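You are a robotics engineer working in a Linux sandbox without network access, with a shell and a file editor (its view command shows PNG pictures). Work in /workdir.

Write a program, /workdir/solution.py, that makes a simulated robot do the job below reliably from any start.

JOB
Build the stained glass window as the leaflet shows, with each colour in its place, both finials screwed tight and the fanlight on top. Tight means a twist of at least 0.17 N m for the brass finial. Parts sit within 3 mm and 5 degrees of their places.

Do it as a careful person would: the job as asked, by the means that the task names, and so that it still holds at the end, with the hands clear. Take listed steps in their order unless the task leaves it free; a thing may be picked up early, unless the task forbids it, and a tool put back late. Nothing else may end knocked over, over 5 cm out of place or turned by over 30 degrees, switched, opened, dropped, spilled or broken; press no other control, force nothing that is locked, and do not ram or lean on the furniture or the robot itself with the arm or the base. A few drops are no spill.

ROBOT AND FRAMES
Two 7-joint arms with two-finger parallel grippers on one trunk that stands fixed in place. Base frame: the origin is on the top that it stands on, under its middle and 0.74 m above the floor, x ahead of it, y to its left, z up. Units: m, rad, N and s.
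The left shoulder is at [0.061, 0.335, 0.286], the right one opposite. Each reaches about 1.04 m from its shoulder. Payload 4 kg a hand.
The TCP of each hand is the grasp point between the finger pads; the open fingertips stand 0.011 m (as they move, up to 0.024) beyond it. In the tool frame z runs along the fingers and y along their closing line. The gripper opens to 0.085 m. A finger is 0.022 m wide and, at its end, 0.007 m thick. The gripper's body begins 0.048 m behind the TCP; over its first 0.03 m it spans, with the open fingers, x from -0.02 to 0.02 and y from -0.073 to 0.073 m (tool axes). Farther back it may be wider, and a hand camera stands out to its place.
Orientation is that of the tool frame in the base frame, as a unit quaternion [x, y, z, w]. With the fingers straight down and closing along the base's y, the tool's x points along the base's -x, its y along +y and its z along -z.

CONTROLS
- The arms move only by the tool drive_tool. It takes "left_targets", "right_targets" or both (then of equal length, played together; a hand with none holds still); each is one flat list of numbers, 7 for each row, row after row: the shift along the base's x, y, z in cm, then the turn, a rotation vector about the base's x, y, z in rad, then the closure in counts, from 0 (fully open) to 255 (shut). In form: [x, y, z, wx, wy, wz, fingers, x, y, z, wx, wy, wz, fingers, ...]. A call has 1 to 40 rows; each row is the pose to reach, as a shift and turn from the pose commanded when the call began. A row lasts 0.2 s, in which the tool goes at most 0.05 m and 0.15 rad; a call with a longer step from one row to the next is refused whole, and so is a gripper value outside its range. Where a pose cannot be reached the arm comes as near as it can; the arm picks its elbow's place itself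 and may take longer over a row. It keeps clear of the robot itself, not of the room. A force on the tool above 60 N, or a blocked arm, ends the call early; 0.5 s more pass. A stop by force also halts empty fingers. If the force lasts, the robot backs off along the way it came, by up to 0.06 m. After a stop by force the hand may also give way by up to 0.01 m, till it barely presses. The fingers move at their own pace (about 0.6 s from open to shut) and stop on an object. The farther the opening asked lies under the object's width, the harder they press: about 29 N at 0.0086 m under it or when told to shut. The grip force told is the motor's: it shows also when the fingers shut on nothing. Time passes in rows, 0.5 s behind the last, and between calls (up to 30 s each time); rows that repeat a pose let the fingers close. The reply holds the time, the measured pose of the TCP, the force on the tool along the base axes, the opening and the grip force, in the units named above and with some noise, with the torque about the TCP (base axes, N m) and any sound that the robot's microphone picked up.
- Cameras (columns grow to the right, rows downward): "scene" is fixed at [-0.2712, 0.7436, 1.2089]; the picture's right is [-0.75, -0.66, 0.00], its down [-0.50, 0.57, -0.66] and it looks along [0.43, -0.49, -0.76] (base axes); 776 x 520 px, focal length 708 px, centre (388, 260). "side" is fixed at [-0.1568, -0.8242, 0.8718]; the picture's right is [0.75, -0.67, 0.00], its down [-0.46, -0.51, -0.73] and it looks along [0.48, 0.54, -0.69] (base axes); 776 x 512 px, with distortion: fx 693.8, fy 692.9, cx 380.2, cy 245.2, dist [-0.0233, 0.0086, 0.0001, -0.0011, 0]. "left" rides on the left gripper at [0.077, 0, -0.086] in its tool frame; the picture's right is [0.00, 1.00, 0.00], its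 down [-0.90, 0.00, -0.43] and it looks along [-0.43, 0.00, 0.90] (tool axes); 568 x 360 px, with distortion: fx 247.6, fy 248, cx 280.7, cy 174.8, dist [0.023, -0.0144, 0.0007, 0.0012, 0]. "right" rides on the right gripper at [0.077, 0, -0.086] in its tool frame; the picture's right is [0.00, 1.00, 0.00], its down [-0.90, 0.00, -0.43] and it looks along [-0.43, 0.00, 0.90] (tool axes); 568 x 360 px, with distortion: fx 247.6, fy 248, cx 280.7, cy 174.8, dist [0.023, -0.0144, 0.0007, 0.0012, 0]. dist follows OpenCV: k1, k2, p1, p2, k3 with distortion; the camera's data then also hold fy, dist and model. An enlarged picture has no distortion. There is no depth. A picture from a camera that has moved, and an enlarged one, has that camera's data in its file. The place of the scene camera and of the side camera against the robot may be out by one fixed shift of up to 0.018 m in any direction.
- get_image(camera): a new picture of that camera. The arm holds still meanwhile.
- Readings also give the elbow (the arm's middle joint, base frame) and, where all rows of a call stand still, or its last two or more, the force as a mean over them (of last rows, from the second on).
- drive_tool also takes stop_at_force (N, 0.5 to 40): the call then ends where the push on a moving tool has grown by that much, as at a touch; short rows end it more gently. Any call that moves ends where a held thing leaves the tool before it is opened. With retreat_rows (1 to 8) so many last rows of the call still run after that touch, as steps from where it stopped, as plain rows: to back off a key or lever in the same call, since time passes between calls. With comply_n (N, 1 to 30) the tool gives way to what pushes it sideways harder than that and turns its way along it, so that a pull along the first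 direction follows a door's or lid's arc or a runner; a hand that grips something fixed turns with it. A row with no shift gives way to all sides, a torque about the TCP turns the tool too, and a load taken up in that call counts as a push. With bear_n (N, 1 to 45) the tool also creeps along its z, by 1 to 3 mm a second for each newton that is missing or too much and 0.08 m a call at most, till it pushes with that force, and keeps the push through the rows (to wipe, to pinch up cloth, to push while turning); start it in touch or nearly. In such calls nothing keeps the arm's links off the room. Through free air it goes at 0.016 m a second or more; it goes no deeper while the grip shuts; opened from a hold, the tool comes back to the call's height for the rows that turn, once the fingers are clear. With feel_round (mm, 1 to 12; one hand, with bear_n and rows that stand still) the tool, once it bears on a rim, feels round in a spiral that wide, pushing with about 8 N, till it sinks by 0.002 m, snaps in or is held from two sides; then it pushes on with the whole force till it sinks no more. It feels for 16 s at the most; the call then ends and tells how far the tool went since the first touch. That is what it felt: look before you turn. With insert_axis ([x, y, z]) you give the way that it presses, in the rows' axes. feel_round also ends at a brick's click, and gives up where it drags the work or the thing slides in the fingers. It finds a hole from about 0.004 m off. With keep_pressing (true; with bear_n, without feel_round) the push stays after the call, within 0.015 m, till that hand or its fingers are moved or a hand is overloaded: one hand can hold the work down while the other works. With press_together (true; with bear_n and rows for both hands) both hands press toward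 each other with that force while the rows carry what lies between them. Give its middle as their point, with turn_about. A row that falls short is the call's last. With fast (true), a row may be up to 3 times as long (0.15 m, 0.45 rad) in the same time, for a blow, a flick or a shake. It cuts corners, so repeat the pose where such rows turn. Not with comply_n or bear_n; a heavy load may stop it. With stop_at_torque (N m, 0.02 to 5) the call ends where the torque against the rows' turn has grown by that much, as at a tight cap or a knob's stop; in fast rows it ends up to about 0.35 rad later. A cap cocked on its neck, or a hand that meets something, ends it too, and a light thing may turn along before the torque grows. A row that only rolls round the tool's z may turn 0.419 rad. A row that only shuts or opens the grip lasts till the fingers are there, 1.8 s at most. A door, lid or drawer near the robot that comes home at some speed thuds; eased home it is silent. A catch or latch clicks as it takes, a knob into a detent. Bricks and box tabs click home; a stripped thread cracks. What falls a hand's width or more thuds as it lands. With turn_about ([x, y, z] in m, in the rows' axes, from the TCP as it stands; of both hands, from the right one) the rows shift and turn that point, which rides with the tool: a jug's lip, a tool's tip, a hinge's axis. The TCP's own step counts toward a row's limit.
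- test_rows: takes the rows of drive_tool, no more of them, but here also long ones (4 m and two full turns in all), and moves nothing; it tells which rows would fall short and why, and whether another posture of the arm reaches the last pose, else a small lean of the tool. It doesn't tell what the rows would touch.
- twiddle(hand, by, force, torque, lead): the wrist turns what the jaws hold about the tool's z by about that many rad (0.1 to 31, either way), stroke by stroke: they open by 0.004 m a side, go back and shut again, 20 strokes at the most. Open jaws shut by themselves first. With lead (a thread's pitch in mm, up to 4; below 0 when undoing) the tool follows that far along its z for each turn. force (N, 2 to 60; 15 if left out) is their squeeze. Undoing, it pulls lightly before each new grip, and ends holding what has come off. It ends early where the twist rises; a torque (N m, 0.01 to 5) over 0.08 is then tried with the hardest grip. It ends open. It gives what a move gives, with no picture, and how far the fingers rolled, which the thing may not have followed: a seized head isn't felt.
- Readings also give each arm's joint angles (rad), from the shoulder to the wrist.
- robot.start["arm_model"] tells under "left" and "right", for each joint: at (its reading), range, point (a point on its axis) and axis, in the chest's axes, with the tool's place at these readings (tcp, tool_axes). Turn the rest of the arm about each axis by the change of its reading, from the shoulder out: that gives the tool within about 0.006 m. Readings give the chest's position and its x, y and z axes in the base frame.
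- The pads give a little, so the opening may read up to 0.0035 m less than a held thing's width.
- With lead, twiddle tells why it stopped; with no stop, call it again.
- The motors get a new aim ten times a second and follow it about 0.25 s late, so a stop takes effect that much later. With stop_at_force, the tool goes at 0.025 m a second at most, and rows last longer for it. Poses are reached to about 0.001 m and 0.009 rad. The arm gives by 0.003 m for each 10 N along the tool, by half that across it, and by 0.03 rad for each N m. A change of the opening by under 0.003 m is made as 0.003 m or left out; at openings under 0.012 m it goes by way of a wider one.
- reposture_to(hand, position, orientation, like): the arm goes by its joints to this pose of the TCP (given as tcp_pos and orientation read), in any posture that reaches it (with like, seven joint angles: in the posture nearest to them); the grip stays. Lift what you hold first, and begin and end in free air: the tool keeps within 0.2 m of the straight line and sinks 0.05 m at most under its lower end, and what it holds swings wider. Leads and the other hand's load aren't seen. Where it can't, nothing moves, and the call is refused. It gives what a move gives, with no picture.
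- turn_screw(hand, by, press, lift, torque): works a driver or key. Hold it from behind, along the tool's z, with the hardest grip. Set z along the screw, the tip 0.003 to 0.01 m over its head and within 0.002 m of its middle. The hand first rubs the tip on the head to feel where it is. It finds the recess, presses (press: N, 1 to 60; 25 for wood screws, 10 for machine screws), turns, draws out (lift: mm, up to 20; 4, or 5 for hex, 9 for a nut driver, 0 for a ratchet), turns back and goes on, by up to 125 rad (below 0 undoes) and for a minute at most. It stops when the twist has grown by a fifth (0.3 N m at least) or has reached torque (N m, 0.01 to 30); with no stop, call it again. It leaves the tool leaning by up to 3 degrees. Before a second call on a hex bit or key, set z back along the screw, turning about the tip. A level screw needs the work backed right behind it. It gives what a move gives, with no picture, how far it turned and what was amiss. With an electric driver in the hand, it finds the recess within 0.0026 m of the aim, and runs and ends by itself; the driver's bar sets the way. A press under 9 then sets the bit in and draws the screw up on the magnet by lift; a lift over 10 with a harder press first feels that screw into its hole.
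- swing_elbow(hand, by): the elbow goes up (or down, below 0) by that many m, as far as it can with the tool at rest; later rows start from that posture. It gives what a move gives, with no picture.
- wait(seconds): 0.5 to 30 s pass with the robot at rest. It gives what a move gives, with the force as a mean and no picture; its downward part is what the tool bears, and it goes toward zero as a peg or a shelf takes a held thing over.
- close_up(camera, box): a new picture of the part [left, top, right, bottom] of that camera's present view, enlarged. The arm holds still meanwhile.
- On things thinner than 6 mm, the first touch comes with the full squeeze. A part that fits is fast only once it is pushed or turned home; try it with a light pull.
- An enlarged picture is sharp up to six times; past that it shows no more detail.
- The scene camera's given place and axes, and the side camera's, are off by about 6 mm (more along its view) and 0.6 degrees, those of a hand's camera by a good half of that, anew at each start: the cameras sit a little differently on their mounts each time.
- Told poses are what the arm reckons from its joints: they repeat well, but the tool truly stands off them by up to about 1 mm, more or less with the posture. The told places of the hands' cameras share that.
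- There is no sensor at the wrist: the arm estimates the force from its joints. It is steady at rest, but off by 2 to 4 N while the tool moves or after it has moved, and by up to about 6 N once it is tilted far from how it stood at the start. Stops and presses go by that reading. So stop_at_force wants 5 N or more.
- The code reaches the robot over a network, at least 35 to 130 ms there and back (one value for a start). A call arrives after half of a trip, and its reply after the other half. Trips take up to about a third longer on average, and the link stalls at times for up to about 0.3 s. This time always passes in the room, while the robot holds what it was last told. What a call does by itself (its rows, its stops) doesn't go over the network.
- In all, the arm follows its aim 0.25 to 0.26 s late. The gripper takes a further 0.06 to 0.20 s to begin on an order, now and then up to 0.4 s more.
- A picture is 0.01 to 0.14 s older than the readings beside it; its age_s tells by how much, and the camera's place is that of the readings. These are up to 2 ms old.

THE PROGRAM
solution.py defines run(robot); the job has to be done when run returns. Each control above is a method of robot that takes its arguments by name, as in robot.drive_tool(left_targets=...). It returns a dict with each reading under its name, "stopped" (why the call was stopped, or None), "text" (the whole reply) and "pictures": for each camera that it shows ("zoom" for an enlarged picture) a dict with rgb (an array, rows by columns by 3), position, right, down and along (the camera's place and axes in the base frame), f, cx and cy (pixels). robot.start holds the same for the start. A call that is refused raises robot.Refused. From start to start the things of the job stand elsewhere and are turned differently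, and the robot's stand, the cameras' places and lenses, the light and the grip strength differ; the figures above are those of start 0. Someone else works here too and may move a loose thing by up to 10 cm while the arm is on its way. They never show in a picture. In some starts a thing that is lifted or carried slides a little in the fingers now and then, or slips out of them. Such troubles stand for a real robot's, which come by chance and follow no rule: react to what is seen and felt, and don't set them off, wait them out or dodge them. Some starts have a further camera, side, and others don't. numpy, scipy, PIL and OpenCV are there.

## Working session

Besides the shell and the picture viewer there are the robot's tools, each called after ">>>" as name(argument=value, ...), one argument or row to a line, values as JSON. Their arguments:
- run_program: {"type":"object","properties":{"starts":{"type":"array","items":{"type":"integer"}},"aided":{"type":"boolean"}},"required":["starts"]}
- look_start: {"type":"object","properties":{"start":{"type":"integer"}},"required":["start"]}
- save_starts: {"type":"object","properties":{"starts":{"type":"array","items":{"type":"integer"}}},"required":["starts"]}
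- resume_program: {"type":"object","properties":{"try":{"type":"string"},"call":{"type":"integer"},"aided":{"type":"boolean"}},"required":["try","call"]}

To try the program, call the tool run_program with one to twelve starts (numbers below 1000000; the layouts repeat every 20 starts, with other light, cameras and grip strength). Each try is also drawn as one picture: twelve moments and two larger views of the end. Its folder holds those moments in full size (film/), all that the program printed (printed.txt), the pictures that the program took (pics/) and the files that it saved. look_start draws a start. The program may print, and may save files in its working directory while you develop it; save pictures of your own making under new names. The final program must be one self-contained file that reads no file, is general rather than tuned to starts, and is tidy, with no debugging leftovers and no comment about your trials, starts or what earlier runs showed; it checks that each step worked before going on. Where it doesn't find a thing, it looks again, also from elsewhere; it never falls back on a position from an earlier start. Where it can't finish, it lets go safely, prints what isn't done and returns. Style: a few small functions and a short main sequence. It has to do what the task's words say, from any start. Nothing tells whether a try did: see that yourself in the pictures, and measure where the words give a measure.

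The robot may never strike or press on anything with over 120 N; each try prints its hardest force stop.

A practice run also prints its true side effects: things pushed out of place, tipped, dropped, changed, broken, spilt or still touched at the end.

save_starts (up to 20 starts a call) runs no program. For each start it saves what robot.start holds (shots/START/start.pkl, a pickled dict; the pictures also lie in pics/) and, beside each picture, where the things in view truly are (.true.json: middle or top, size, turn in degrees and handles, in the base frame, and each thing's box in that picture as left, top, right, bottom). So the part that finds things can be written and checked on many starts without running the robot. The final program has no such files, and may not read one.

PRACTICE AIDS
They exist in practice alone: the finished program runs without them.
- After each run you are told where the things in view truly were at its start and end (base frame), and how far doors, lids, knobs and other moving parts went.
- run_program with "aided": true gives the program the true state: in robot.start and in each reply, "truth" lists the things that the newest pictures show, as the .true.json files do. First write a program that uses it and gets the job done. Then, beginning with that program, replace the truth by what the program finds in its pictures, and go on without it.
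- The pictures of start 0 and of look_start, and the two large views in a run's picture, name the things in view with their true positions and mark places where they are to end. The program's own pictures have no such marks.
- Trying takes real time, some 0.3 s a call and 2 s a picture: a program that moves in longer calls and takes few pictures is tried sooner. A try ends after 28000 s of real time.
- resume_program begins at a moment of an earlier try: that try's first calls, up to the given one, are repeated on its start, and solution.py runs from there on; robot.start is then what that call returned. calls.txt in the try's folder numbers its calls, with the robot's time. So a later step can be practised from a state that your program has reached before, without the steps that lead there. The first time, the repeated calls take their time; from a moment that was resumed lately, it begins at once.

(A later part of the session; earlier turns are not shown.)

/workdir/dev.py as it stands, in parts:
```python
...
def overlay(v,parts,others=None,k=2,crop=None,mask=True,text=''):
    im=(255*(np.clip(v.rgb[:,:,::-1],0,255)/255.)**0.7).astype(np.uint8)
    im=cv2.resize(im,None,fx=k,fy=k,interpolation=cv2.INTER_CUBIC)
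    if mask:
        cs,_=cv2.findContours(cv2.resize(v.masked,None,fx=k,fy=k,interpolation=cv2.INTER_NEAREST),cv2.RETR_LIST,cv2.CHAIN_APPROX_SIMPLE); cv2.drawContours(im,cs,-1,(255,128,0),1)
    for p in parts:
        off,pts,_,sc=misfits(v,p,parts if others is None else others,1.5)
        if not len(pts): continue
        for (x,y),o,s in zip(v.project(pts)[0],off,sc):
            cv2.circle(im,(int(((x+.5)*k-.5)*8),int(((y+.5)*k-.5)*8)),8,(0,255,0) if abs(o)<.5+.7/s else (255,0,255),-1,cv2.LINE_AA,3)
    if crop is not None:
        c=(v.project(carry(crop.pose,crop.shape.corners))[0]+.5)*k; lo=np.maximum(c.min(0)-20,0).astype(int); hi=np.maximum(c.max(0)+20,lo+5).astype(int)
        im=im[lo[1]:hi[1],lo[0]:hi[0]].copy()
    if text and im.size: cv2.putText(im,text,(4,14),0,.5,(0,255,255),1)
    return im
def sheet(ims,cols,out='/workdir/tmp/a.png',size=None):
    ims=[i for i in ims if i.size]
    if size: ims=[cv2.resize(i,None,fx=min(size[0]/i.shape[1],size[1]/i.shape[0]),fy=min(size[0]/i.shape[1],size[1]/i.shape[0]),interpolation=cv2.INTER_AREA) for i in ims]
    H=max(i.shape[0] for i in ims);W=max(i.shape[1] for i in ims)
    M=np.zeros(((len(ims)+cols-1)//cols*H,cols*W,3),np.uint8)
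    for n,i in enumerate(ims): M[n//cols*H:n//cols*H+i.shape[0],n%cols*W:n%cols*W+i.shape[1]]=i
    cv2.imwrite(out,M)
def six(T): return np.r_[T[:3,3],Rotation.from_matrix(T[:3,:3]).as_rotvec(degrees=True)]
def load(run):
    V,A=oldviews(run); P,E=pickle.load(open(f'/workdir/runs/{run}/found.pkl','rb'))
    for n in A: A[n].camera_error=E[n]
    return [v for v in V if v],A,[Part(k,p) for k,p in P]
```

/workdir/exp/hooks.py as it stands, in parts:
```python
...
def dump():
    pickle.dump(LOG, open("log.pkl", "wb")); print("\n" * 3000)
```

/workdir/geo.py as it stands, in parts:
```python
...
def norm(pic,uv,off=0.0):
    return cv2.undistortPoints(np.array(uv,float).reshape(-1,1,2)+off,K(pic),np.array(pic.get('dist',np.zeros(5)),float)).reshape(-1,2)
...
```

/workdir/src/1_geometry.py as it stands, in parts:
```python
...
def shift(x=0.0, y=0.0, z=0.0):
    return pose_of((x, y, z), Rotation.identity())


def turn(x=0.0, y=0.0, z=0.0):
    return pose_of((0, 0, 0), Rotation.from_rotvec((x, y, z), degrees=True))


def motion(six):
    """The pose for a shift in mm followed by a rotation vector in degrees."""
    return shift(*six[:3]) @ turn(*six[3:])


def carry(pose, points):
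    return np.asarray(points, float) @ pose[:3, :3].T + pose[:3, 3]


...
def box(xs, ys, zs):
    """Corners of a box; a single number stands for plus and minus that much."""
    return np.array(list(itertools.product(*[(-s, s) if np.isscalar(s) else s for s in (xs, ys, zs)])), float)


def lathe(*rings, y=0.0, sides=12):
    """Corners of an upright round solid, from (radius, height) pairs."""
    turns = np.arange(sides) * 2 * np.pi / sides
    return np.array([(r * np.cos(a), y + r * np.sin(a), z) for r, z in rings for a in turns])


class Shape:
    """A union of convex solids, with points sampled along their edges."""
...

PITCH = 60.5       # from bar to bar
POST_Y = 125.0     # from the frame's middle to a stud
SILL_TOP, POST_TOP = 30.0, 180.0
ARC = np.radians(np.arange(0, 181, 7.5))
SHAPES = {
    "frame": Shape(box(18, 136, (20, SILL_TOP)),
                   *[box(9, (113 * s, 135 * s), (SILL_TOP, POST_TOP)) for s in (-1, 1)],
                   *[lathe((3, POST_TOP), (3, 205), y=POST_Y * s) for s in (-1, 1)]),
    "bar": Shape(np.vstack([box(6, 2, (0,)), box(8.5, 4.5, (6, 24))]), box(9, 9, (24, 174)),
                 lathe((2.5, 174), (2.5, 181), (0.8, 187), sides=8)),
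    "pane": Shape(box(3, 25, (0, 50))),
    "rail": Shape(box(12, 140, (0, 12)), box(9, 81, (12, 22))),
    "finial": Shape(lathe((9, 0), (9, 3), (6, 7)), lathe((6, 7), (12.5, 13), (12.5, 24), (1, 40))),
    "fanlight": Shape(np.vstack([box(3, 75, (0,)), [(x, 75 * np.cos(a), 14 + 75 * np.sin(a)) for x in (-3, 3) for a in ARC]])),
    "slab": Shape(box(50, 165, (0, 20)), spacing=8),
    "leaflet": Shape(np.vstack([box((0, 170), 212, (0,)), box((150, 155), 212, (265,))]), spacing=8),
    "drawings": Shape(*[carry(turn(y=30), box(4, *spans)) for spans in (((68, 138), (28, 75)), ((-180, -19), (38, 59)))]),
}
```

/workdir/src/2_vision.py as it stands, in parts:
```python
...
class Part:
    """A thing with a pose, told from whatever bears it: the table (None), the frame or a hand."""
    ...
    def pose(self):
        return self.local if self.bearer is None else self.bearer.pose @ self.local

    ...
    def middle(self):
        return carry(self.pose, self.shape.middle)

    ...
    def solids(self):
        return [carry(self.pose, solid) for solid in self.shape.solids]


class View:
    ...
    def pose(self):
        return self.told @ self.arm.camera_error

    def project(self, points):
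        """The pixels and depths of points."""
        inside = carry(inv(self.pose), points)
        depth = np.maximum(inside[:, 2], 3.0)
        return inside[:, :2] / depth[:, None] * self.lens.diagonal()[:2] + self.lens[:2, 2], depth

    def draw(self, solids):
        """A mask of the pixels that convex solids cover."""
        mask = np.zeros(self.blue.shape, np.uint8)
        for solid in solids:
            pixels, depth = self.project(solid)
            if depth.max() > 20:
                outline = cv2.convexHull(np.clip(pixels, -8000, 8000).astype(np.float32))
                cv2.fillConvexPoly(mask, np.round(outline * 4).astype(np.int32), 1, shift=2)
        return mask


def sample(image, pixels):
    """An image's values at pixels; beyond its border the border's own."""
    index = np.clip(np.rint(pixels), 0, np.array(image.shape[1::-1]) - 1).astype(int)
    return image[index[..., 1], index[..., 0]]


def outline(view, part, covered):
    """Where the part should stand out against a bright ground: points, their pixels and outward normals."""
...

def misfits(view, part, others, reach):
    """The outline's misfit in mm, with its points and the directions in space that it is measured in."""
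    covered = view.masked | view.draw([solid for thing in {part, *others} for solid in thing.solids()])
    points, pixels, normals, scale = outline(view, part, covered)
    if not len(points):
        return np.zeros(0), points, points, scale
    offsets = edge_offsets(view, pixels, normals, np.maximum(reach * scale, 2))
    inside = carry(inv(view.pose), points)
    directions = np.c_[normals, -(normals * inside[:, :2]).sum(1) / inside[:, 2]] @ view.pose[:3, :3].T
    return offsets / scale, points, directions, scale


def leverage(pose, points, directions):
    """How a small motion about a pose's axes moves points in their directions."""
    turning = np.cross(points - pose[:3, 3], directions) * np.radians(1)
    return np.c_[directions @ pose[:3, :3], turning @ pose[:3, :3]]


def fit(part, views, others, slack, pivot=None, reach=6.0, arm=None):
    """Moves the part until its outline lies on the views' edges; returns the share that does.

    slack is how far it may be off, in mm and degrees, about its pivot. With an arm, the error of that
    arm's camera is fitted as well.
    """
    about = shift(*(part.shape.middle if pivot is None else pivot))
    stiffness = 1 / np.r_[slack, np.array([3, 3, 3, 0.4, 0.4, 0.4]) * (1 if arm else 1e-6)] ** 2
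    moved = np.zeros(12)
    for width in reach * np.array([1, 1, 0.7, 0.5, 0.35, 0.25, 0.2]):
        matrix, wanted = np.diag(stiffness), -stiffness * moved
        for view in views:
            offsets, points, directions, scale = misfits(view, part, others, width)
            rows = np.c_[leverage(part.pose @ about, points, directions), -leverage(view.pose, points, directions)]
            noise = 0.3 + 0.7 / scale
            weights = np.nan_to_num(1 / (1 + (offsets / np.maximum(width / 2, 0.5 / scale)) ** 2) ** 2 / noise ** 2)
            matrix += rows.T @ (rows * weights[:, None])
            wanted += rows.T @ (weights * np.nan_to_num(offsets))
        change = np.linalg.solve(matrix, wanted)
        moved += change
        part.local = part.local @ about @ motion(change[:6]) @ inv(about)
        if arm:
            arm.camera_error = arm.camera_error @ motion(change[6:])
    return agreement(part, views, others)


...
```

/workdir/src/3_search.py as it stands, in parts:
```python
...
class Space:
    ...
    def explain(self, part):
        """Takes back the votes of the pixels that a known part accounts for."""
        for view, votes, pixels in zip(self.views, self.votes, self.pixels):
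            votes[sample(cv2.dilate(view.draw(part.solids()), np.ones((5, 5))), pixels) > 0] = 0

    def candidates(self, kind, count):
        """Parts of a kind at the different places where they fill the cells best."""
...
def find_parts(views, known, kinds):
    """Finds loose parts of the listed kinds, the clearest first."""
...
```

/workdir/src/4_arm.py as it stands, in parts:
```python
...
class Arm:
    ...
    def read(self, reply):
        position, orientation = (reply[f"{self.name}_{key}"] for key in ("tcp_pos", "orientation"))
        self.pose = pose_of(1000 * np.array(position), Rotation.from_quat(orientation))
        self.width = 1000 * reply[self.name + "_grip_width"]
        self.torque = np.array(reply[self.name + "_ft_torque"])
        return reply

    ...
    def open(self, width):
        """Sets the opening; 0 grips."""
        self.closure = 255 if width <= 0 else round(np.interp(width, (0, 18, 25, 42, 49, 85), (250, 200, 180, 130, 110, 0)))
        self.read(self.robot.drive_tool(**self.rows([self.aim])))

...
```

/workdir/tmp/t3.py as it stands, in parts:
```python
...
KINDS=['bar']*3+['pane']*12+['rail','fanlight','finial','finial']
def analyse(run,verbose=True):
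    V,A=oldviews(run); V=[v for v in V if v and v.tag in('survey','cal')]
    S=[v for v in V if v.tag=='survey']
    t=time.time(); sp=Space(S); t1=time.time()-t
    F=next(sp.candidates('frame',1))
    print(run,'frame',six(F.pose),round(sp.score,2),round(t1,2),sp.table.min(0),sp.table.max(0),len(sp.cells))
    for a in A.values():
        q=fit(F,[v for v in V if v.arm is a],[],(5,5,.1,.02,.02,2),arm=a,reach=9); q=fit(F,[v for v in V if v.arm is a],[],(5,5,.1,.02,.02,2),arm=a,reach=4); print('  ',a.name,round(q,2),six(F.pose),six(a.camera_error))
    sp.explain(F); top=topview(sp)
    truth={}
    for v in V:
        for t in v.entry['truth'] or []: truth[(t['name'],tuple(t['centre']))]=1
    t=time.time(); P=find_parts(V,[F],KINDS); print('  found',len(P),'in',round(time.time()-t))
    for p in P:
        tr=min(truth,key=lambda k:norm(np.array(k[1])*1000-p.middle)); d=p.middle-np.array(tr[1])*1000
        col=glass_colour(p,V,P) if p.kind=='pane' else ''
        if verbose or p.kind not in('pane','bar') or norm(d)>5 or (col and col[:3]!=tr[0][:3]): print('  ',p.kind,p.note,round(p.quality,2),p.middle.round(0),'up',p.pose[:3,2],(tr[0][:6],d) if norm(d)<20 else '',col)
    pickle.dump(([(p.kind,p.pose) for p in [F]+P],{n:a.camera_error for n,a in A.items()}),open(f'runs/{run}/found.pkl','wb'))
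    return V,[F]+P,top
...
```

View /workdir/tmp/a.png

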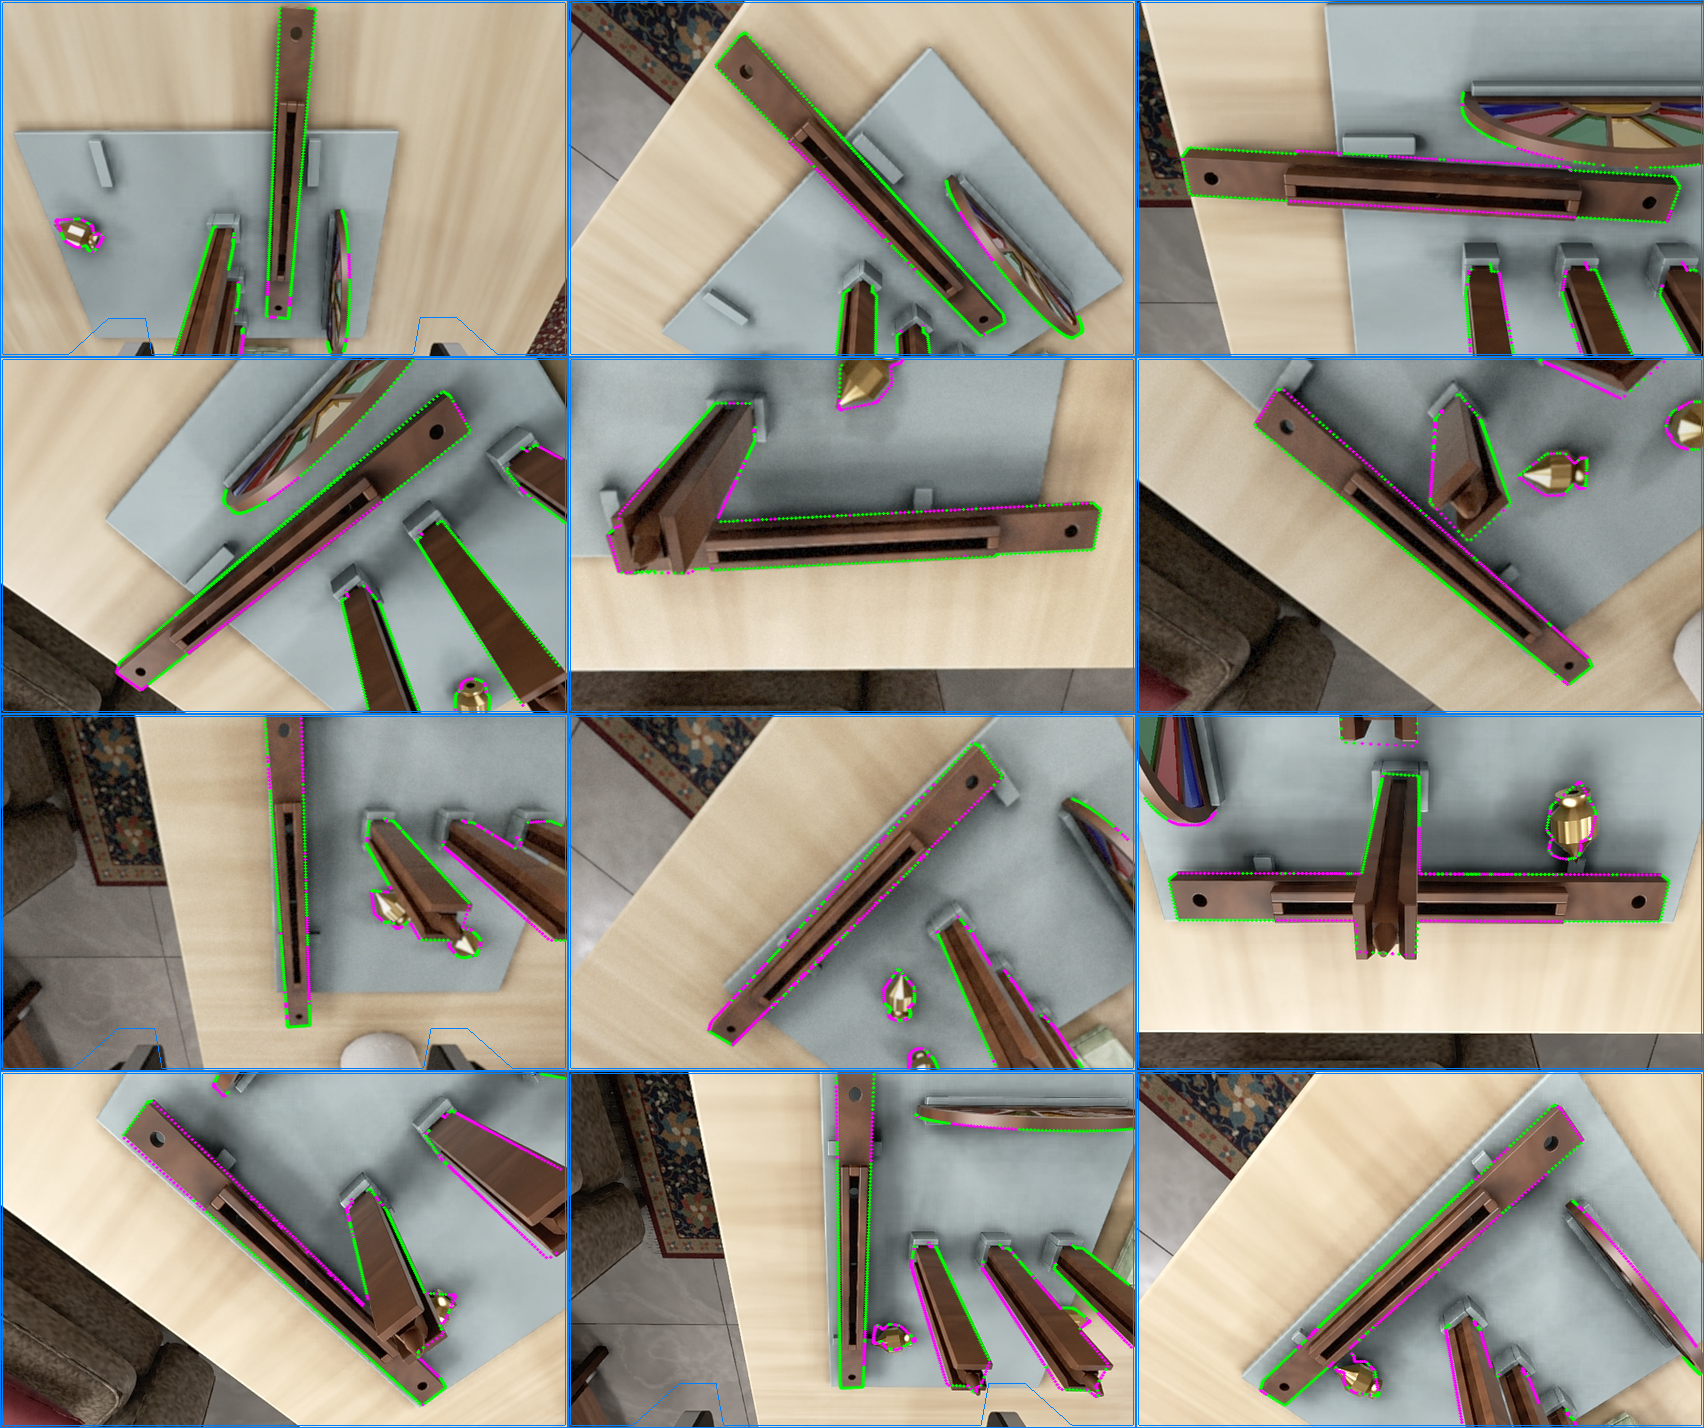

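```bash
cd /workdir && cat > tmp/ba2.py <<'EOF'
from dev import *
import sys,collections
from scipy.spatial import cKDTree
RUNS=sys.argv[1:] or ('014_start2','014_start13','014_start19')
def key(kind,n,p):
    d=n@p
    if kind=='finial': return (kind,'nz',round(n[2],2),round(d,1))
    if kind=='frame' and p[2]>180.01: return (kind,'stud top') if n[2]>.9 else (kind,'stud r')
    if kind=='bar' and p[2]>174.01: return (kind,'dowel',round(n[2],1))
    if kind=='fanlight' and abs(n[0])<.1 and n[2]>.01: return (kind,'arc',int(n[2]>.7))
    return (kind,abs(round(n[0],1)),abs(round(n[1],1)),round(n[2],1),round(d,1))
FK={};TREE={};KEYS={}
for k in ('frame','bar','pane','rail','finial','fanlight'):
    s=SHAPES[k]; TREE[k]=cKDTree(s.edges)
    FK[k]=np.array([[KEYS.setdefault(key(k,n,p),len(KEYS)) for n in (l,r)] for p,l,r in zip(s.edges,s.left_faces,s.right_faces)])
NF=len(KEYS); data=[]
for run in RUNS:
    V,A,P=load(run); P=[p for p in P if p.kind!='leaflet']
    truth={}
    for v in V:
        v.t0=v.told.copy(); v.d=np.zeros(3)
        for t in v.entry['truth'] or []: truth[t['name'],tuple(t['centre'])]=t
    for p in P:
        p.true=None
        if p.kind in('bar','pane','frame'):
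            tr=min(truth,key=lambda k:norm(np.array(k[1])*1000-p.middle)); c=np.array(tr[1])*1000
            p.true=c; 
            if p.kind!='frame': p.local=shift(*(c-p.shape.middle))
        else:
            if p.kind=='rail' and p.pose[2,2]<0: p.local=p.pose@shift(z=6)@turn(y=180)@shift(z=-6)
            if p.kind=='fanlight': p.local=shift(p.middle[0],310,7)
            fit(p,[v for v in V if v.tag==p.kind],P,(3,3,3,5,5,5 if p.kind!='finial' else .01),reach=5)
    data.append((run,V,A,P))
for it,reach in enumerate((3,2.5,2,2,2)):
    N=NF+sum(6*len(P)+12+3*len(V)+2 for _,V,_,P in data); H=np.zeros((N,N)); g=np.zeros(N); o=NF; cnt=np.zeros(NF)
    H[range(NF),range(NF)]=1/3.**2; slots=[]
    for run,V,A,P in data:
        op=o; oc=o+6*len(P); ov=oc+12; ob=ov+3*len(V); o=ob+2; slots.append((op,oc,ov,ob))
        for i in range(2):
            ii=np.arange(6)+oc+6*i; H[ii,ii]+=1/np.array([5,5,5,.5,.5,.5])**2; H[ob+i,ob+i]+=1
        for j,p in enumerate(P):
            ii=np.arange(6)+op+6*j; sg=np.array([5,5,5,5,5,.01 if p.kind=='finial' else 5.])
            if p.true is not None:
                sg[:3]=.05; g[ii[:3]]+=(p.pose[:3,:3].T@(p.true-(p.middle if p.kind!='frame' else p.pose[:3,3]+(0,0,103))))/.05**2
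                if p.kind=='frame': sg[3:5]=.001
            if p.kind=='fanlight': sg[3]=.001
            H[ii,ii]+=1/sg**2
        for k,v in enumerate(V):
            ai=int(v.arm.name=='right'); ii=np.arange(3)+ov+3*k; H[ii,ii]+=1/.4**2; g[ii]-=v.d/.4**2
            for j,p in enumerate(P):
                if sample(v.masked,v.project(carry(p.pose,p.shape.corners))[0]).all(): continue
                off,pts,dirs,sc=misfits(v,p,P,reach); ok=np.isfinite(off)
                if ok.sum()<3: continue
                off,pts,dirs,sc=off[ok],pts[ok],dirs[ok],sc[ok]
                idx=TREE[p.kind].query(carry(inv(p.pose),pts))[1]; s=p.shape
                M=np.stack([s.left_faces[idx],s.right_faces[idx],s.tangents[idx]],1); c=np.einsum('ni,nij->nj',dirs@p.pose[:3,:3],np.linalg.inv(M))
                Jf=np.zeros((len(off),NF)); np.add.at(Jf,(np.arange(len(off))[:,None],FK[p.kind][idx]),c[:,:2])
                J=np.c_[Jf,leverage(p.pose@shift(*s.middle),pts,dirs),-leverage(v.pose,pts,dirs),-dirs,1/sc]
                w=.1/(.2+.7/sc)**2/(1+(off/(reach/2))**2)**2
                cols=np.r_[np.arange(NF),op+6*j+np.arange(6),oc+6*ai+np.arange(6),ii,ob+ai]
                H[np.ix_(cols,cols)]+=J.T@(J*w[:,None]); g[cols]+=J.T@(w*off); cnt+=(Jf!=0).sum(0)
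    x=np.linalg.solve(H,g)
    for (run,V,A,P),(op,oc,ov,ob) in zip(data,slots):
        for j,p in enumerate(P): m=shift(*p.shape.middle); p.local=p.local@m@motion(x[op+6*j:op+6*j+6])@inv(m)
        for i,n in enumerate(('left','right')): A[n].camera_error=A[n].camera_error@motion(x[oc+6*i:oc+6*i+6])
        for k,v in enumerate(V): v.d=v.d+x[ov+3*k:ov+3*k+3]; v.told=shift(*v.d)@v.t0
sd=np.sqrt(np.diag(np.linalg.inv(H)))
for k,i in KEYS.items():
    if cnt[i]>20: print([q if isinstance(q,str) else float(q) for q in k],'%.2f +- %.2f'%(x[i],sd[i]),int(cnt[i]))
for (run,V,A,P),(op,oc,ov,ob) in zip(data,slots):
    print(run,'bias px',x[ob:ob+2],'view sd',np.std([v.d for v in V],0),[six(a.camera_error) for a in A.values()])
    for p in P:
        if p.true is None: print('   ',p.kind,p.pose[:3,3],p.pose[:3,2])
pickle.dump([(run,[(p.kind,p.pose) for p in P],{n:a.camera_error for n,a in A.items()},[v.d for v in V]) for run,V,A,P in data],open('tmp/ba2.pkl','wb'))
EOF
time ./py tmp/ba2.py
```

```text
['frame', 0.0, 0.0, -1.0, -20.0] -1.36 +- 0.39 10125
['frame', 1.0, 0.0, -0.0, 18.0] 0.80 +- 0.09 19553
['frame', 0.0, 1.0, -0.0, 136.0] 0.28 +- 0.15 1402
['frame', 0.0, 0.0, 1.0, 30.0] -3.31 +- 0.37 9106
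['frame', 1.0, 0.0, -0.0, 9.0] -0.11 +- 0.04 13853
['frame', 0.0, 1.0, 0.0, 135.0] -0.14 +- 0.05 7939
['frame', 0.0, 1.0, -0.0, -113.0] -0.20 +- 0.06 5960
['frame', 0.0, 0.0, 1.0, 180.0] -0.13 +- 0.24 2332
['frame', 'stud r'] -0.10 +- 0.06 2661
['frame', 'stud top'] -0.93 +- 0.28 1364
['bar', 0.0, 1.0, 0.0, 4.5] 0.35 +- 0.27 1378
['bar', 1.0, 0.0, -0.0, 8.5] 0.36 +- 0.19 1447
['bar', 0.0, 0.0, 1.0, 24.0] 0.19 +- 2.91 69
['bar', 0.0, 0.0, -1.0, -24.0] 1.28 +- 0.34 2264
['bar', 1.0, 0.0, -0.0, 9.0] -0.06 +- 0.03 16511
['bar', 0.0, 1.0, -0.0, 9.0] -0.23 +- 0.03 15850
['bar', 0.0, 0.0, 1.0, 174.0] -0.46 +- 0.30 1185
['bar', 'dowel', 0.3] -0.17 +- 0.26 197
['bar', 'dowel', 1.0] -1.32 +- 1.27 111
['pane', 1.0, 0.0, -0.0, 3.0] 0.19 +- 0.05 19048
['pane', 0.0, 1.0, -0.0, 25.0] -0.39 +- 0.07 12473
['pane', 0.0, 0.0, 1.0, 50.0] -1.54 +- 0.38 8579
['rail', 0.0, 0.0, -1.0, 0.0] 0.30 +- 1.50 5760
['rail', 1.0, 0.0, -0.0, 12.0] 0.01 +- 0.06 10693
['rail', 0.0, 1.0, -0.0, 140.0] -0.08 +- 0.11 1546
['rail', 0.0, 0.0, 1.0, 12.0] 0.69 +- 1.50 5371
['rail', 1.0, 0.0, -0.0, 9.0] 0.65 +- 0.23 2799
['rail', 0.0, 1.0, -0.0, 81.0] 0.66 +- 0.44 171
['rail', 0.0, 0.0, 1.0, 22.0] -0.45 +- 1.53 2788
['finial', 'nz', 0.0, 8.7] 0.01 +- 0.06 3612
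['finial', 'nz', -1.0, 0.0] -0.54 +- 1.30 2511
['finial', 'nz', 0.59, 8.8] 0.16 +- 0.77 788
['finial', 'nz', 0.0, 12.1] -0.16 +- 0.05 3789
['finial', 'nz', 0.57, 23.6] -0.43 +- 0.74 4287
['finial', 'nz', -0.72, -1.1] 0.25 +- 0.94 1846
['finial', 'nz', 1.0, 40.0] -0.17 +- 1.30 1105
['fanlight', 1.0, 0.0, -0.0, 3.0] 0.20 +- 0.05 6828
['fanlight', 0.0, 1.0, -0.0, 75.0] -0.57 +- 0.98 28
['fanlight', 'arc', 1.0] -0.14 +- 0.30 2985
['fanlight', 'arc', 0.0] -0.10 +- 0.13 4114
014_start2 bias px [-0.06 -0.09] view sd [0.24 0.23 0.09] [array([-1.91, -3.03,  0.6 ,  0.07, -0.34, -0.18]), array([-0.51, -0.75,  8.3 ,  0.12, -0.  , -0.1 ])]
    finial [274.88  18.59  11.34] [ 0.55  0.83 -0.  ]
    fanlight [495.3  310.75   6.4 ] [-0.   -0.04  1.  ]
    finial [269.27 358.14  18.97] [-0.9   0.44 -0.  ]
    rail [446.33 400.18   7.6 ] [-0.03  0.    1.  ]
014_start13 bias px [-0.12 -0.08] view sd [0.23 0.16 0.09] [array([-1.68, -0.04, -4.54,  0.22,  0.11,  0.12]), array([ 0.87, -0.61,  0.09,  0.19, -0.12, -0.12])]
    finial [239.89 274.78   6.  ] [-0.01  0.    1.  ]
    rail [281.14 436.04  15.58] [ 0.   -0.01  1.  ]
    fanlight [444.75 310.04   6.45] [ 0.   -0.02  1.  ]
    finial [262.23 335.52  19.48] [ 0.66  0.75 -0.01]
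014_start19 bias px [-0.06 -0.06] view sd [0.24 0.23 0.09] [array([-0.45, -3.07,  1.09,  0.2 ,  0.31, -0.28]), array([ 1.14,  0.63,  6.23,  0.06,  0.37, -0.  ])]
    fanlight [494.61 310.35   6.41] [ 0.   -0.01  1.  ]
    finial [320.95 241.99  20.03] [-0.03 -1.   -0.04]
    rail [379.47 430.34  15.82] [ 0.   -0.02  1.  ]
    finial [297.69 406.96  15.2 ] [-0.13 -0.98  0.13]
real	0m14.103s
user	0m13.374s
sys	0m1.031s
```

```bash
cd /workdir && cat > tmp/t8.py <<'EOF'
from dev import *
import sys
ims=[]
for run,P,E,D in pickle.load(open('tmp/ba2.pkl','rb'))[:1]:
    V,A,_=load(run); P=[Part(k,p) for k,p in P]
    for n in A: A[n].camera_error=E[n]
    for v,d in zip(V,D): v.told=shift(*d)@v.told
    ims+=[overlay(v,P,k=1) for v in V if v.tag=='frame'][:10:2]+[overlay(v,P,k=1) for v in V if v.tag=='pane'][:3]+[overlay(v,P,k=1) for v in V if v.tag=='finial'][:4]
sheet(ims,3,size=(568,360))
EOF
./py tmp/t8.py
```

```text
(no output)
```

View /workdir/tmp/a.png

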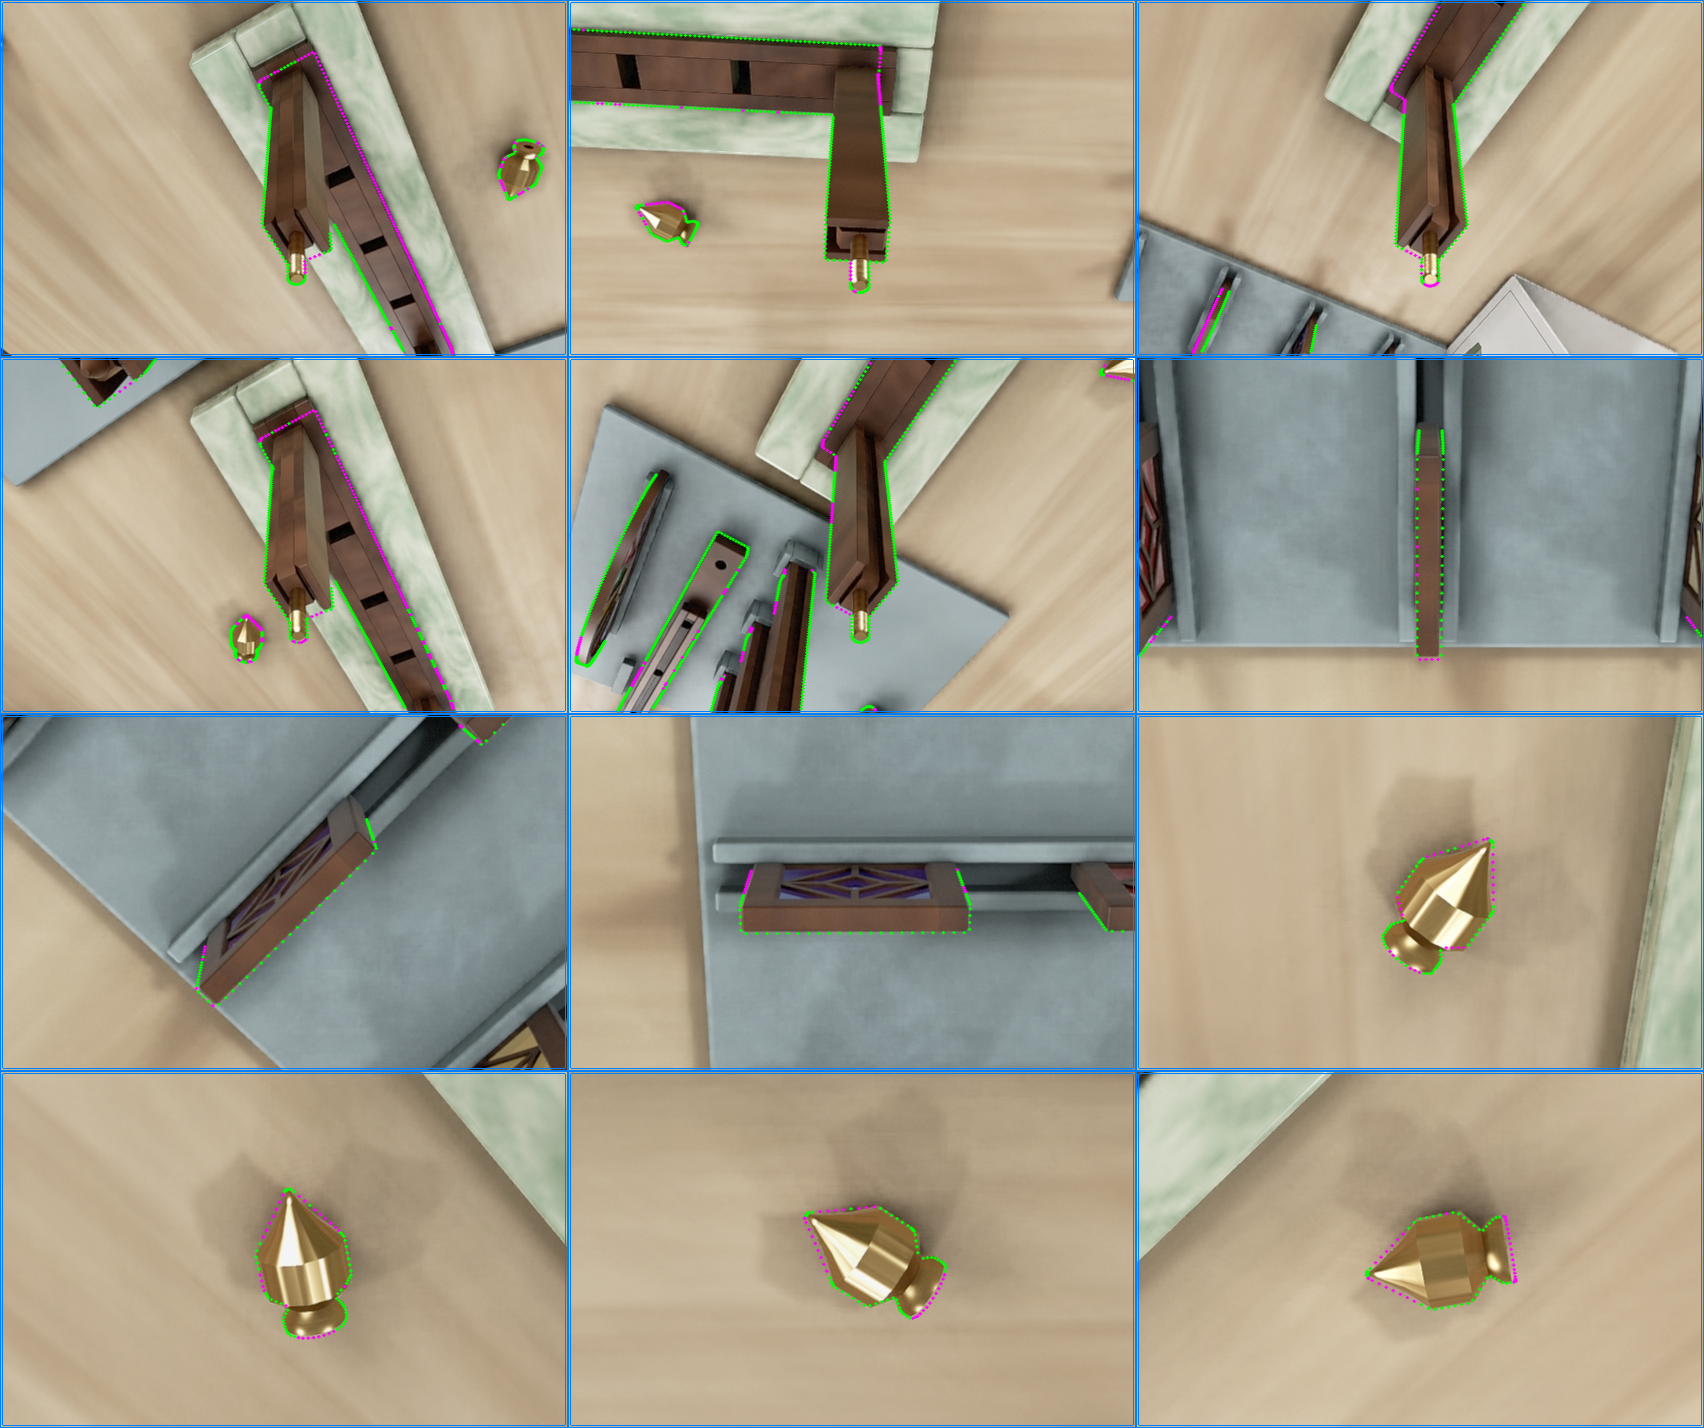

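```bash
cd /workdir && python3 - <<'EOF'
s=open('src/1_geometry.py').read()
s=s.replace('box(18, 136, (20, SILL_TOP))','box(19, 146, (22, 28))')
s=s.replace('box(9, (113 * s, 135 * s), (SILL_TOP, POST_TOP))','box(9, (113 * s, 135 * s), (28, POST_TOP))')
open('src/1_geometry.py','w').write(s)
EOF
./py tmp/ba2.py | grep -v "^\['finial\|^   "; grep -o '"name": "[a-z ]*", [^}]*' shots/2/pics/000_scene.true.json | head -0; python3 - <<'EOF'
import json,glob
f=glob.glob('/workdir/shots/2/**/*scene*.true.json',recursive=True)[0]
for t in json.load(open(f))[:5] if isinstance(json.load(open(f)),list) else [json.load(open(f))]: print(str(t)[:400])
EOF
```

```text
['frame', 0.0, 0.0, -1.0, -22.0] -0.90 +- 0.33 11725
['frame', 1.0, 0.0, -0.0, 19.0] 0.40 +- 0.06 21021
['frame', 0.0, 1.0, -0.0, 146.0] 0.15 +- 0.09 3059
['frame', 0.0, 0.0, 1.0, 28.0] -2.68 +- 0.30 10755
['frame', 1.0, 0.0, -0.0, 9.0] -0.11 +- 0.04 12951
['frame', 0.0, 1.0, 0.0, 135.0] -0.11 +- 0.06 7205
['frame', 0.0, 1.0, -0.0, -113.0] -0.21 +- 0.06 5768
['frame', 0.0, 0.0, 1.0, 180.0] -0.15 +- 0.24 2320
['frame', 'stud r'] -0.09 +- 0.06 2660
['frame', 'stud top'] -1.01 +- 0.28 1366
['bar', 0.0, 1.0, 0.0, 4.5] 0.32 +- 0.27 1379
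['bar', 1.0, 0.0, -0.0, 8.5] 0.38 +- 0.19 1447
['bar', 0.0, 0.0, 1.0, 24.0] 0.18 +- 2.91 68
['bar', 0.0, 0.0, -1.0, -24.0] 1.32 +- 0.34 2262
['bar', 1.0, 0.0, -0.0, 9.0] -0.06 +- 0.03 16502
['bar', 0.0, 1.0, -0.0, 9.0] -0.23 +- 0.03 15825
['bar', 0.0, 0.0, 1.0, 174.0] -0.49 +- 0.30 1171
['bar', 'dowel', 0.3] -0.18 +- 0.27 189
['bar', 'dowel', 1.0] -1.27 +- 1.29 108
['pane', 1.0, 0.0, -0.0, 3.0] 0.20 +- 0.05 18989
['pane', 0.0, 1.0, -0.0, 25.0] -0.39 +- 0.07 12457
['pane', 0.0, 0.0, 1.0, 50.0] -1.60 +- 0.38 8536
['rail', 0.0, 0.0, -1.0, 0.0] 0.31 +- 1.50 5765
['rail', 1.0, 0.0, -0.0, 12.0] 0.01 +- 0.06 10685
['rail', 0.0, 1.0, -0.0, 140.0] -0.08 +- 0.11 1542
['rail', 0.0, 0.0, 1.0, 12.0] 0.70 +- 1.50 5354
['rail', 1.0, 0.0, -0.0, 9.0] 0.65 +- 0.23 2766
['rail', 0.0, 1.0, -0.0, 81.0] 0.66 +- 0.44 165
['rail', 0.0, 0.0, 1.0, 22.0] -0.44 +- 1.53 2753
['fanlight', 1.0, 0.0, -0.0, 3.0] 0.20 +- 0.05 6827
['fanlight', 0.0, 1.0, -0.0, 75.0] -0.54 +- 0.96 28
['fanlight', 'arc', 1.0] -0.13 +- 0.30 2983
['fanlight', 'arc', 0.0] -0.09 +- 0.13 4116
014_start2 bias px [-0.07 -0.1 ] view sd [0.24 0.24 0.1 ] [array([-1.95, -3.03,  0.73,  0.07, -0.34, -0.18]), array([-0.56, -0.76,  8.5 ,  0.13,  0.01, -0.1 ])]
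014_start13 bias px [-0.13 -0.09] view sd [0.24 0.17 0.09] [array([-1.7 , -0.04, -4.46,  0.23,  0.11,  0.13]), array([ 0.86, -0.66,  0.19,  0.19, -0.12, -0.14])]
014_start19 bias px [-0.06 -0.07] view sd [0.25 0.24 0.1 ] [array([-0.5 , -3.1 ,  1.05,  0.19,  0.32, -0.27]), array([ 1.2 ,  0.56,  6.31,  0.05,  0.35, -0.  ])]
{'time_s': 0.0, 'things': [{'name': 'orosi window frame', 'centre': [0.393, 0.028, 0.103], 'size': [0.33, 0.1, 0.206], 'yaw': -93.0, 'tilt': 0, 'foot_top_z': [0.0, 0.206], 'box': [404, 114, 520, 277]}, {'name': 'grooved bar', 'centre': [0.39, 0.37, 0.102], 'size': [0.018, 0.018, 0.187], 'yaw': -90.0, 'tilt': 0, 'foot_top_z': [0.008, 0.195], 'box': [531, 53, 554, 111]}, {'name': 'grooved bar', 'cen
```

```bash
cd /workdir && python3 - <<'EOF'
s=open('src/1_geometry.py').read()
a=s.index('PITCH = 60.5')
s=s[:a]+'''PITCH = 60.5       # from bar to bar
POST_Y = 125.0     # from the frame's middle to a stud
SILL_TOP, POST_TOP, RAIL_TOP = 30.0, 180.0, 192.0
ARC = [(x, 75 * np.cos(a), 14 + 75 * np.sin(a)) for x in (-3.1, 3.1) for a in np.linspace(0, np.pi, 25)]
SHAPES = {
    "frame": Shape(np.vstack([box(19.5, 146, (23, 25.5)), box(9, 135, (14, SILL_TOP))]),
                   *[box(9, (113 * s, 135 * s), (SILL_TOP, POST_TOP)) for s in (-1, 1)],
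                   *[lathe((3, POST_TOP), (3, 204.5), y=POST_Y * s) for s in (-1, 1)]),
    "bar": Shape(np.vstack([box(6, 2, (0,)), box(8.8, 4.8, (6, 23))]), box(9, 8.8, (23, 173.8)),
                 lathe((2.5, 173.8), (2.5, 181), (0.6, 186.5), sides=8)),
    "pane": Shape(box(3.1, 24.8, (0.3, 49.7))),
    "rail": Shape(box(12, 140, (0, 12.2)), box(9.5, 81.5, (12.2, 21.7))),
    "finial": Shape(lathe((9, 0), (9, 3), (6, 7)), lathe((6, 7), (12.3, 12.5), (12.3, 23.5), (0.8, 39.3))),
    "fanlight": Shape(np.vstack([box(3.1, 75, (0,)), ARC])),
    "slab": Shape(box(50, 165, (0, 24)), spacing=8),
    "leaflet": Shape(np.vstack([box((0, 170), 212, (0,)), box((150, 155), 212, (265,))]), spacing=8),
    "drawings": Shape(*[carry(turn(y=30), box(4, *spans)) for spans in (((68, 138), (28, 75)), ((-180, -19), (38, 59)))]),
}
'''
open('src/1_geometry.py','w').write(s)
s=open('src/2_vision.py').read()
s=s.replace('''        return mask


def sample''','''        return mask

    def hidden(self, part, others):
        """A mask of where the fingers or other parts keep a part's outline from showing."""
        return self.masked | self.draw([solid for other in others if other is not part for solid in other.solids()])


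def sample''')
s=s.replace('''def misfits(view, part, others, reach):''','''def misfits(view, part, hidden, reach):''')
s=s.replace('''    covered = view.masked | view.draw([solid for thing in {part, *others} for solid in thing.solids()])
    points, pixels, normals, scale = outline(view, part, covered)
''','''    points, pixels, normals, scale = outline(view, part, hidden | view.draw(part.solids()))
''')
a=s.index('    moved = np.zeros(12)')
s=s[:a]+'''    moved, masks = np.zeros(12), [view.hidden(part, others) for view in views]
    for width in reach * np.array([1, 1, 0.7, 0.5, 0.35, 0.25, 0.2]):
        matrix, wanted = np.diag(stiffness), -stiffness * moved
        for view, hidden in zip(views, masks):
            offsets, points, directions, scale = misfits(view, part, hidden, width)
            rows = np.c_[leverage(part.pose @ about, points, directions), -leverage(view.pose, points, directions)]
            noise = 0.3 + 0.7 / scale
            weights = np.nan_to_num(1 / (1 + (offsets / np.maximum(width / 2, 0.5 / scale)) ** 2) ** 2 / noise ** 2)
            matrix += rows.T @ (rows * weights[:, None])
            wanted += rows.T @ (weights * np.nan_to_num(offsets))
        change = np.linalg.solve(matrix, wanted)
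        moved += change
        part.local = part.local @ about @ motion(change[:6]) @ inv(about)
        if arm:
            arm.camera_error = arm.camera_error @ motion(change[6:])
    found = [misfits(view, part, hidden, 1.5) for view, hidden in zip(views, masks)]
    close = np.concatenate([np.abs(offsets) < 0.5 + 0.7 / scale for offsets, _, _, scale in found])
    return close.sum() / (len(close) + 5)
'''
open('src/2_vision.py','w').write(s)
s=open('dev.py').read()
s=s.replace("misfits(v,p,parts if others is None else others,1.5)","misfits(v,p,v.hidden(p,parts if others is None else others),1.5)")
open('dev.py','w').write(s)
s=open('tmp/ba2.py').read()
s=s.replace("misfits(v,p,P,reach)","misfits(v,p,v.hidden(p,P),reach)")
open('tmp/ba2.py','w').write(s)
s=open('tmp/t3.py').read()
s=s.replace("    sp.explain(F); top","    sp.explain(F); L=Part('leaflet',next(sp.candidates('drawings',1)).pose); top").replace("find_parts(V,[F],KINDS)","find_parts(V,[F,L],KINDS)").replace("for p in [F]+P]","for p in [F,L]+P]")
open('tmp/t3.py','w').write(s)
EOF
cat > tmp/prof.py <<'EOF'
import cProfile,pstats,sys
sys.argv=['x']; sys.path.insert(0,'/workdir/tmp')
from t3 import *
cProfile.run("analyse('013_start10',False)",'/tmp/prof'); pstats.Stats('/tmp/prof').sort_stats('cumtime').print_stats(22)
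EOF
./py tmp/prof.py | cut -c1-150
```

```text
013_start10 frame [387.57  17.46   0.     0.     0.     2.89] 0.73 1.17 [  70. -640.    0.] [666. 544.   0.] 158402
   left 0.93 [384.3   18.63   0.08  -0.03  -0.02   1.44] [-0.99  0.9  -3.29 -0.11 -0.02  0.09]
   right 0.93 [386.36  18.26   0.04  -0.04  -0.03   1.45] [-0.61 -1.51 -5.76 -0.12 -0.4  -0.37]
  found 19 in 56
   finial (0.7, np.float64(0.78)) 0.78 [321. 266.  19.] up [ 0.23 -0.97 -0.03]  
   finial (0.7, np.float64(0.71)) 0.71 [269. 333.  20.] up [-0.57  0.82 -0.08]  
   fanlight (0.6, np.float64(0.66)) 0.76 [495. 312.  51.] up [0.   0.09 1.  ]  
   pane (0.6, np.float64(0.64)) 0.68 [ 330. -423.   32.] up [-0.    0.01  1.  ] ('green ', array([ 0.35, -2.71, -1.32])) yellow
   rail (0.55, np.float64(0.58)) 0.63 [380. 429.  18.] up [ 0.    0.06 -1.  ]  
   pane (0.55, np.float64(0.55)) 0.57 [ 480. -421.   27.] up [-0.03 -0.06  1.  ] ('yellow', array([ 0.3 , -0.64, -6.16])) yellow
Mon Dec 28 08:54:03 2026    /tmp/prof

         42884954 function calls (42884808 primitive calls) in 58.334 seconds

   Ordered by: cumulative time
   List reduced from 348 to 22 due to restriction <22>

   ncalls  tottime  percall  cumtime  percall filename:lineno(function)
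        1    0.000    0.000   58.334   58.334 {built-in method builtins.exec}
        1    0.002    0.002   58.334   58.334 <string>:1(<module>)
        1    0.003    0.003   58.332   58.332 /workdir/tmp/t3.py:8(analyse)
        1    0.001    0.001   55.802   55.802 sol:396(find_parts)
      605    1.259    0.002   45.062    0.074 sol:235(fit)
       88    0.008    0.000   44.647    0.507 sol:374(identify)
      163    0.008    0.000   44.512    0.273 sol:376(best_of)
    61808    1.457    0.000   29.895    0.000 sol:218(misfits)
    61808    5.003    0.000   14.850    0.000 sol:184(outline)
    70552    1.134    0.000    9.496    0.000 sol:163(draw)
   452893    3.259    0.000    9.464    0.000 sol:157(project)
       93    0.057    0.001    9.095    0.098 sol:318(candidates)
       71    5.653    0.080    7.800    0.110 sol:328(search)
    61296    4.277    0.000    6.425    0.000 sol:203(edge_offsets)
   108164    0.868    0.000    6.129    0.000 sol:229(leverage)
     7726    0.150    0.000    5.332    0.001 sol:173(hidden)
  1042195    3.617    0.000    3.775    0.000 sol:36(carry)
   827622    3.706    0.000    3.706    0.000 {method 'reduce' of 'numpy.ufunc' objects}
```

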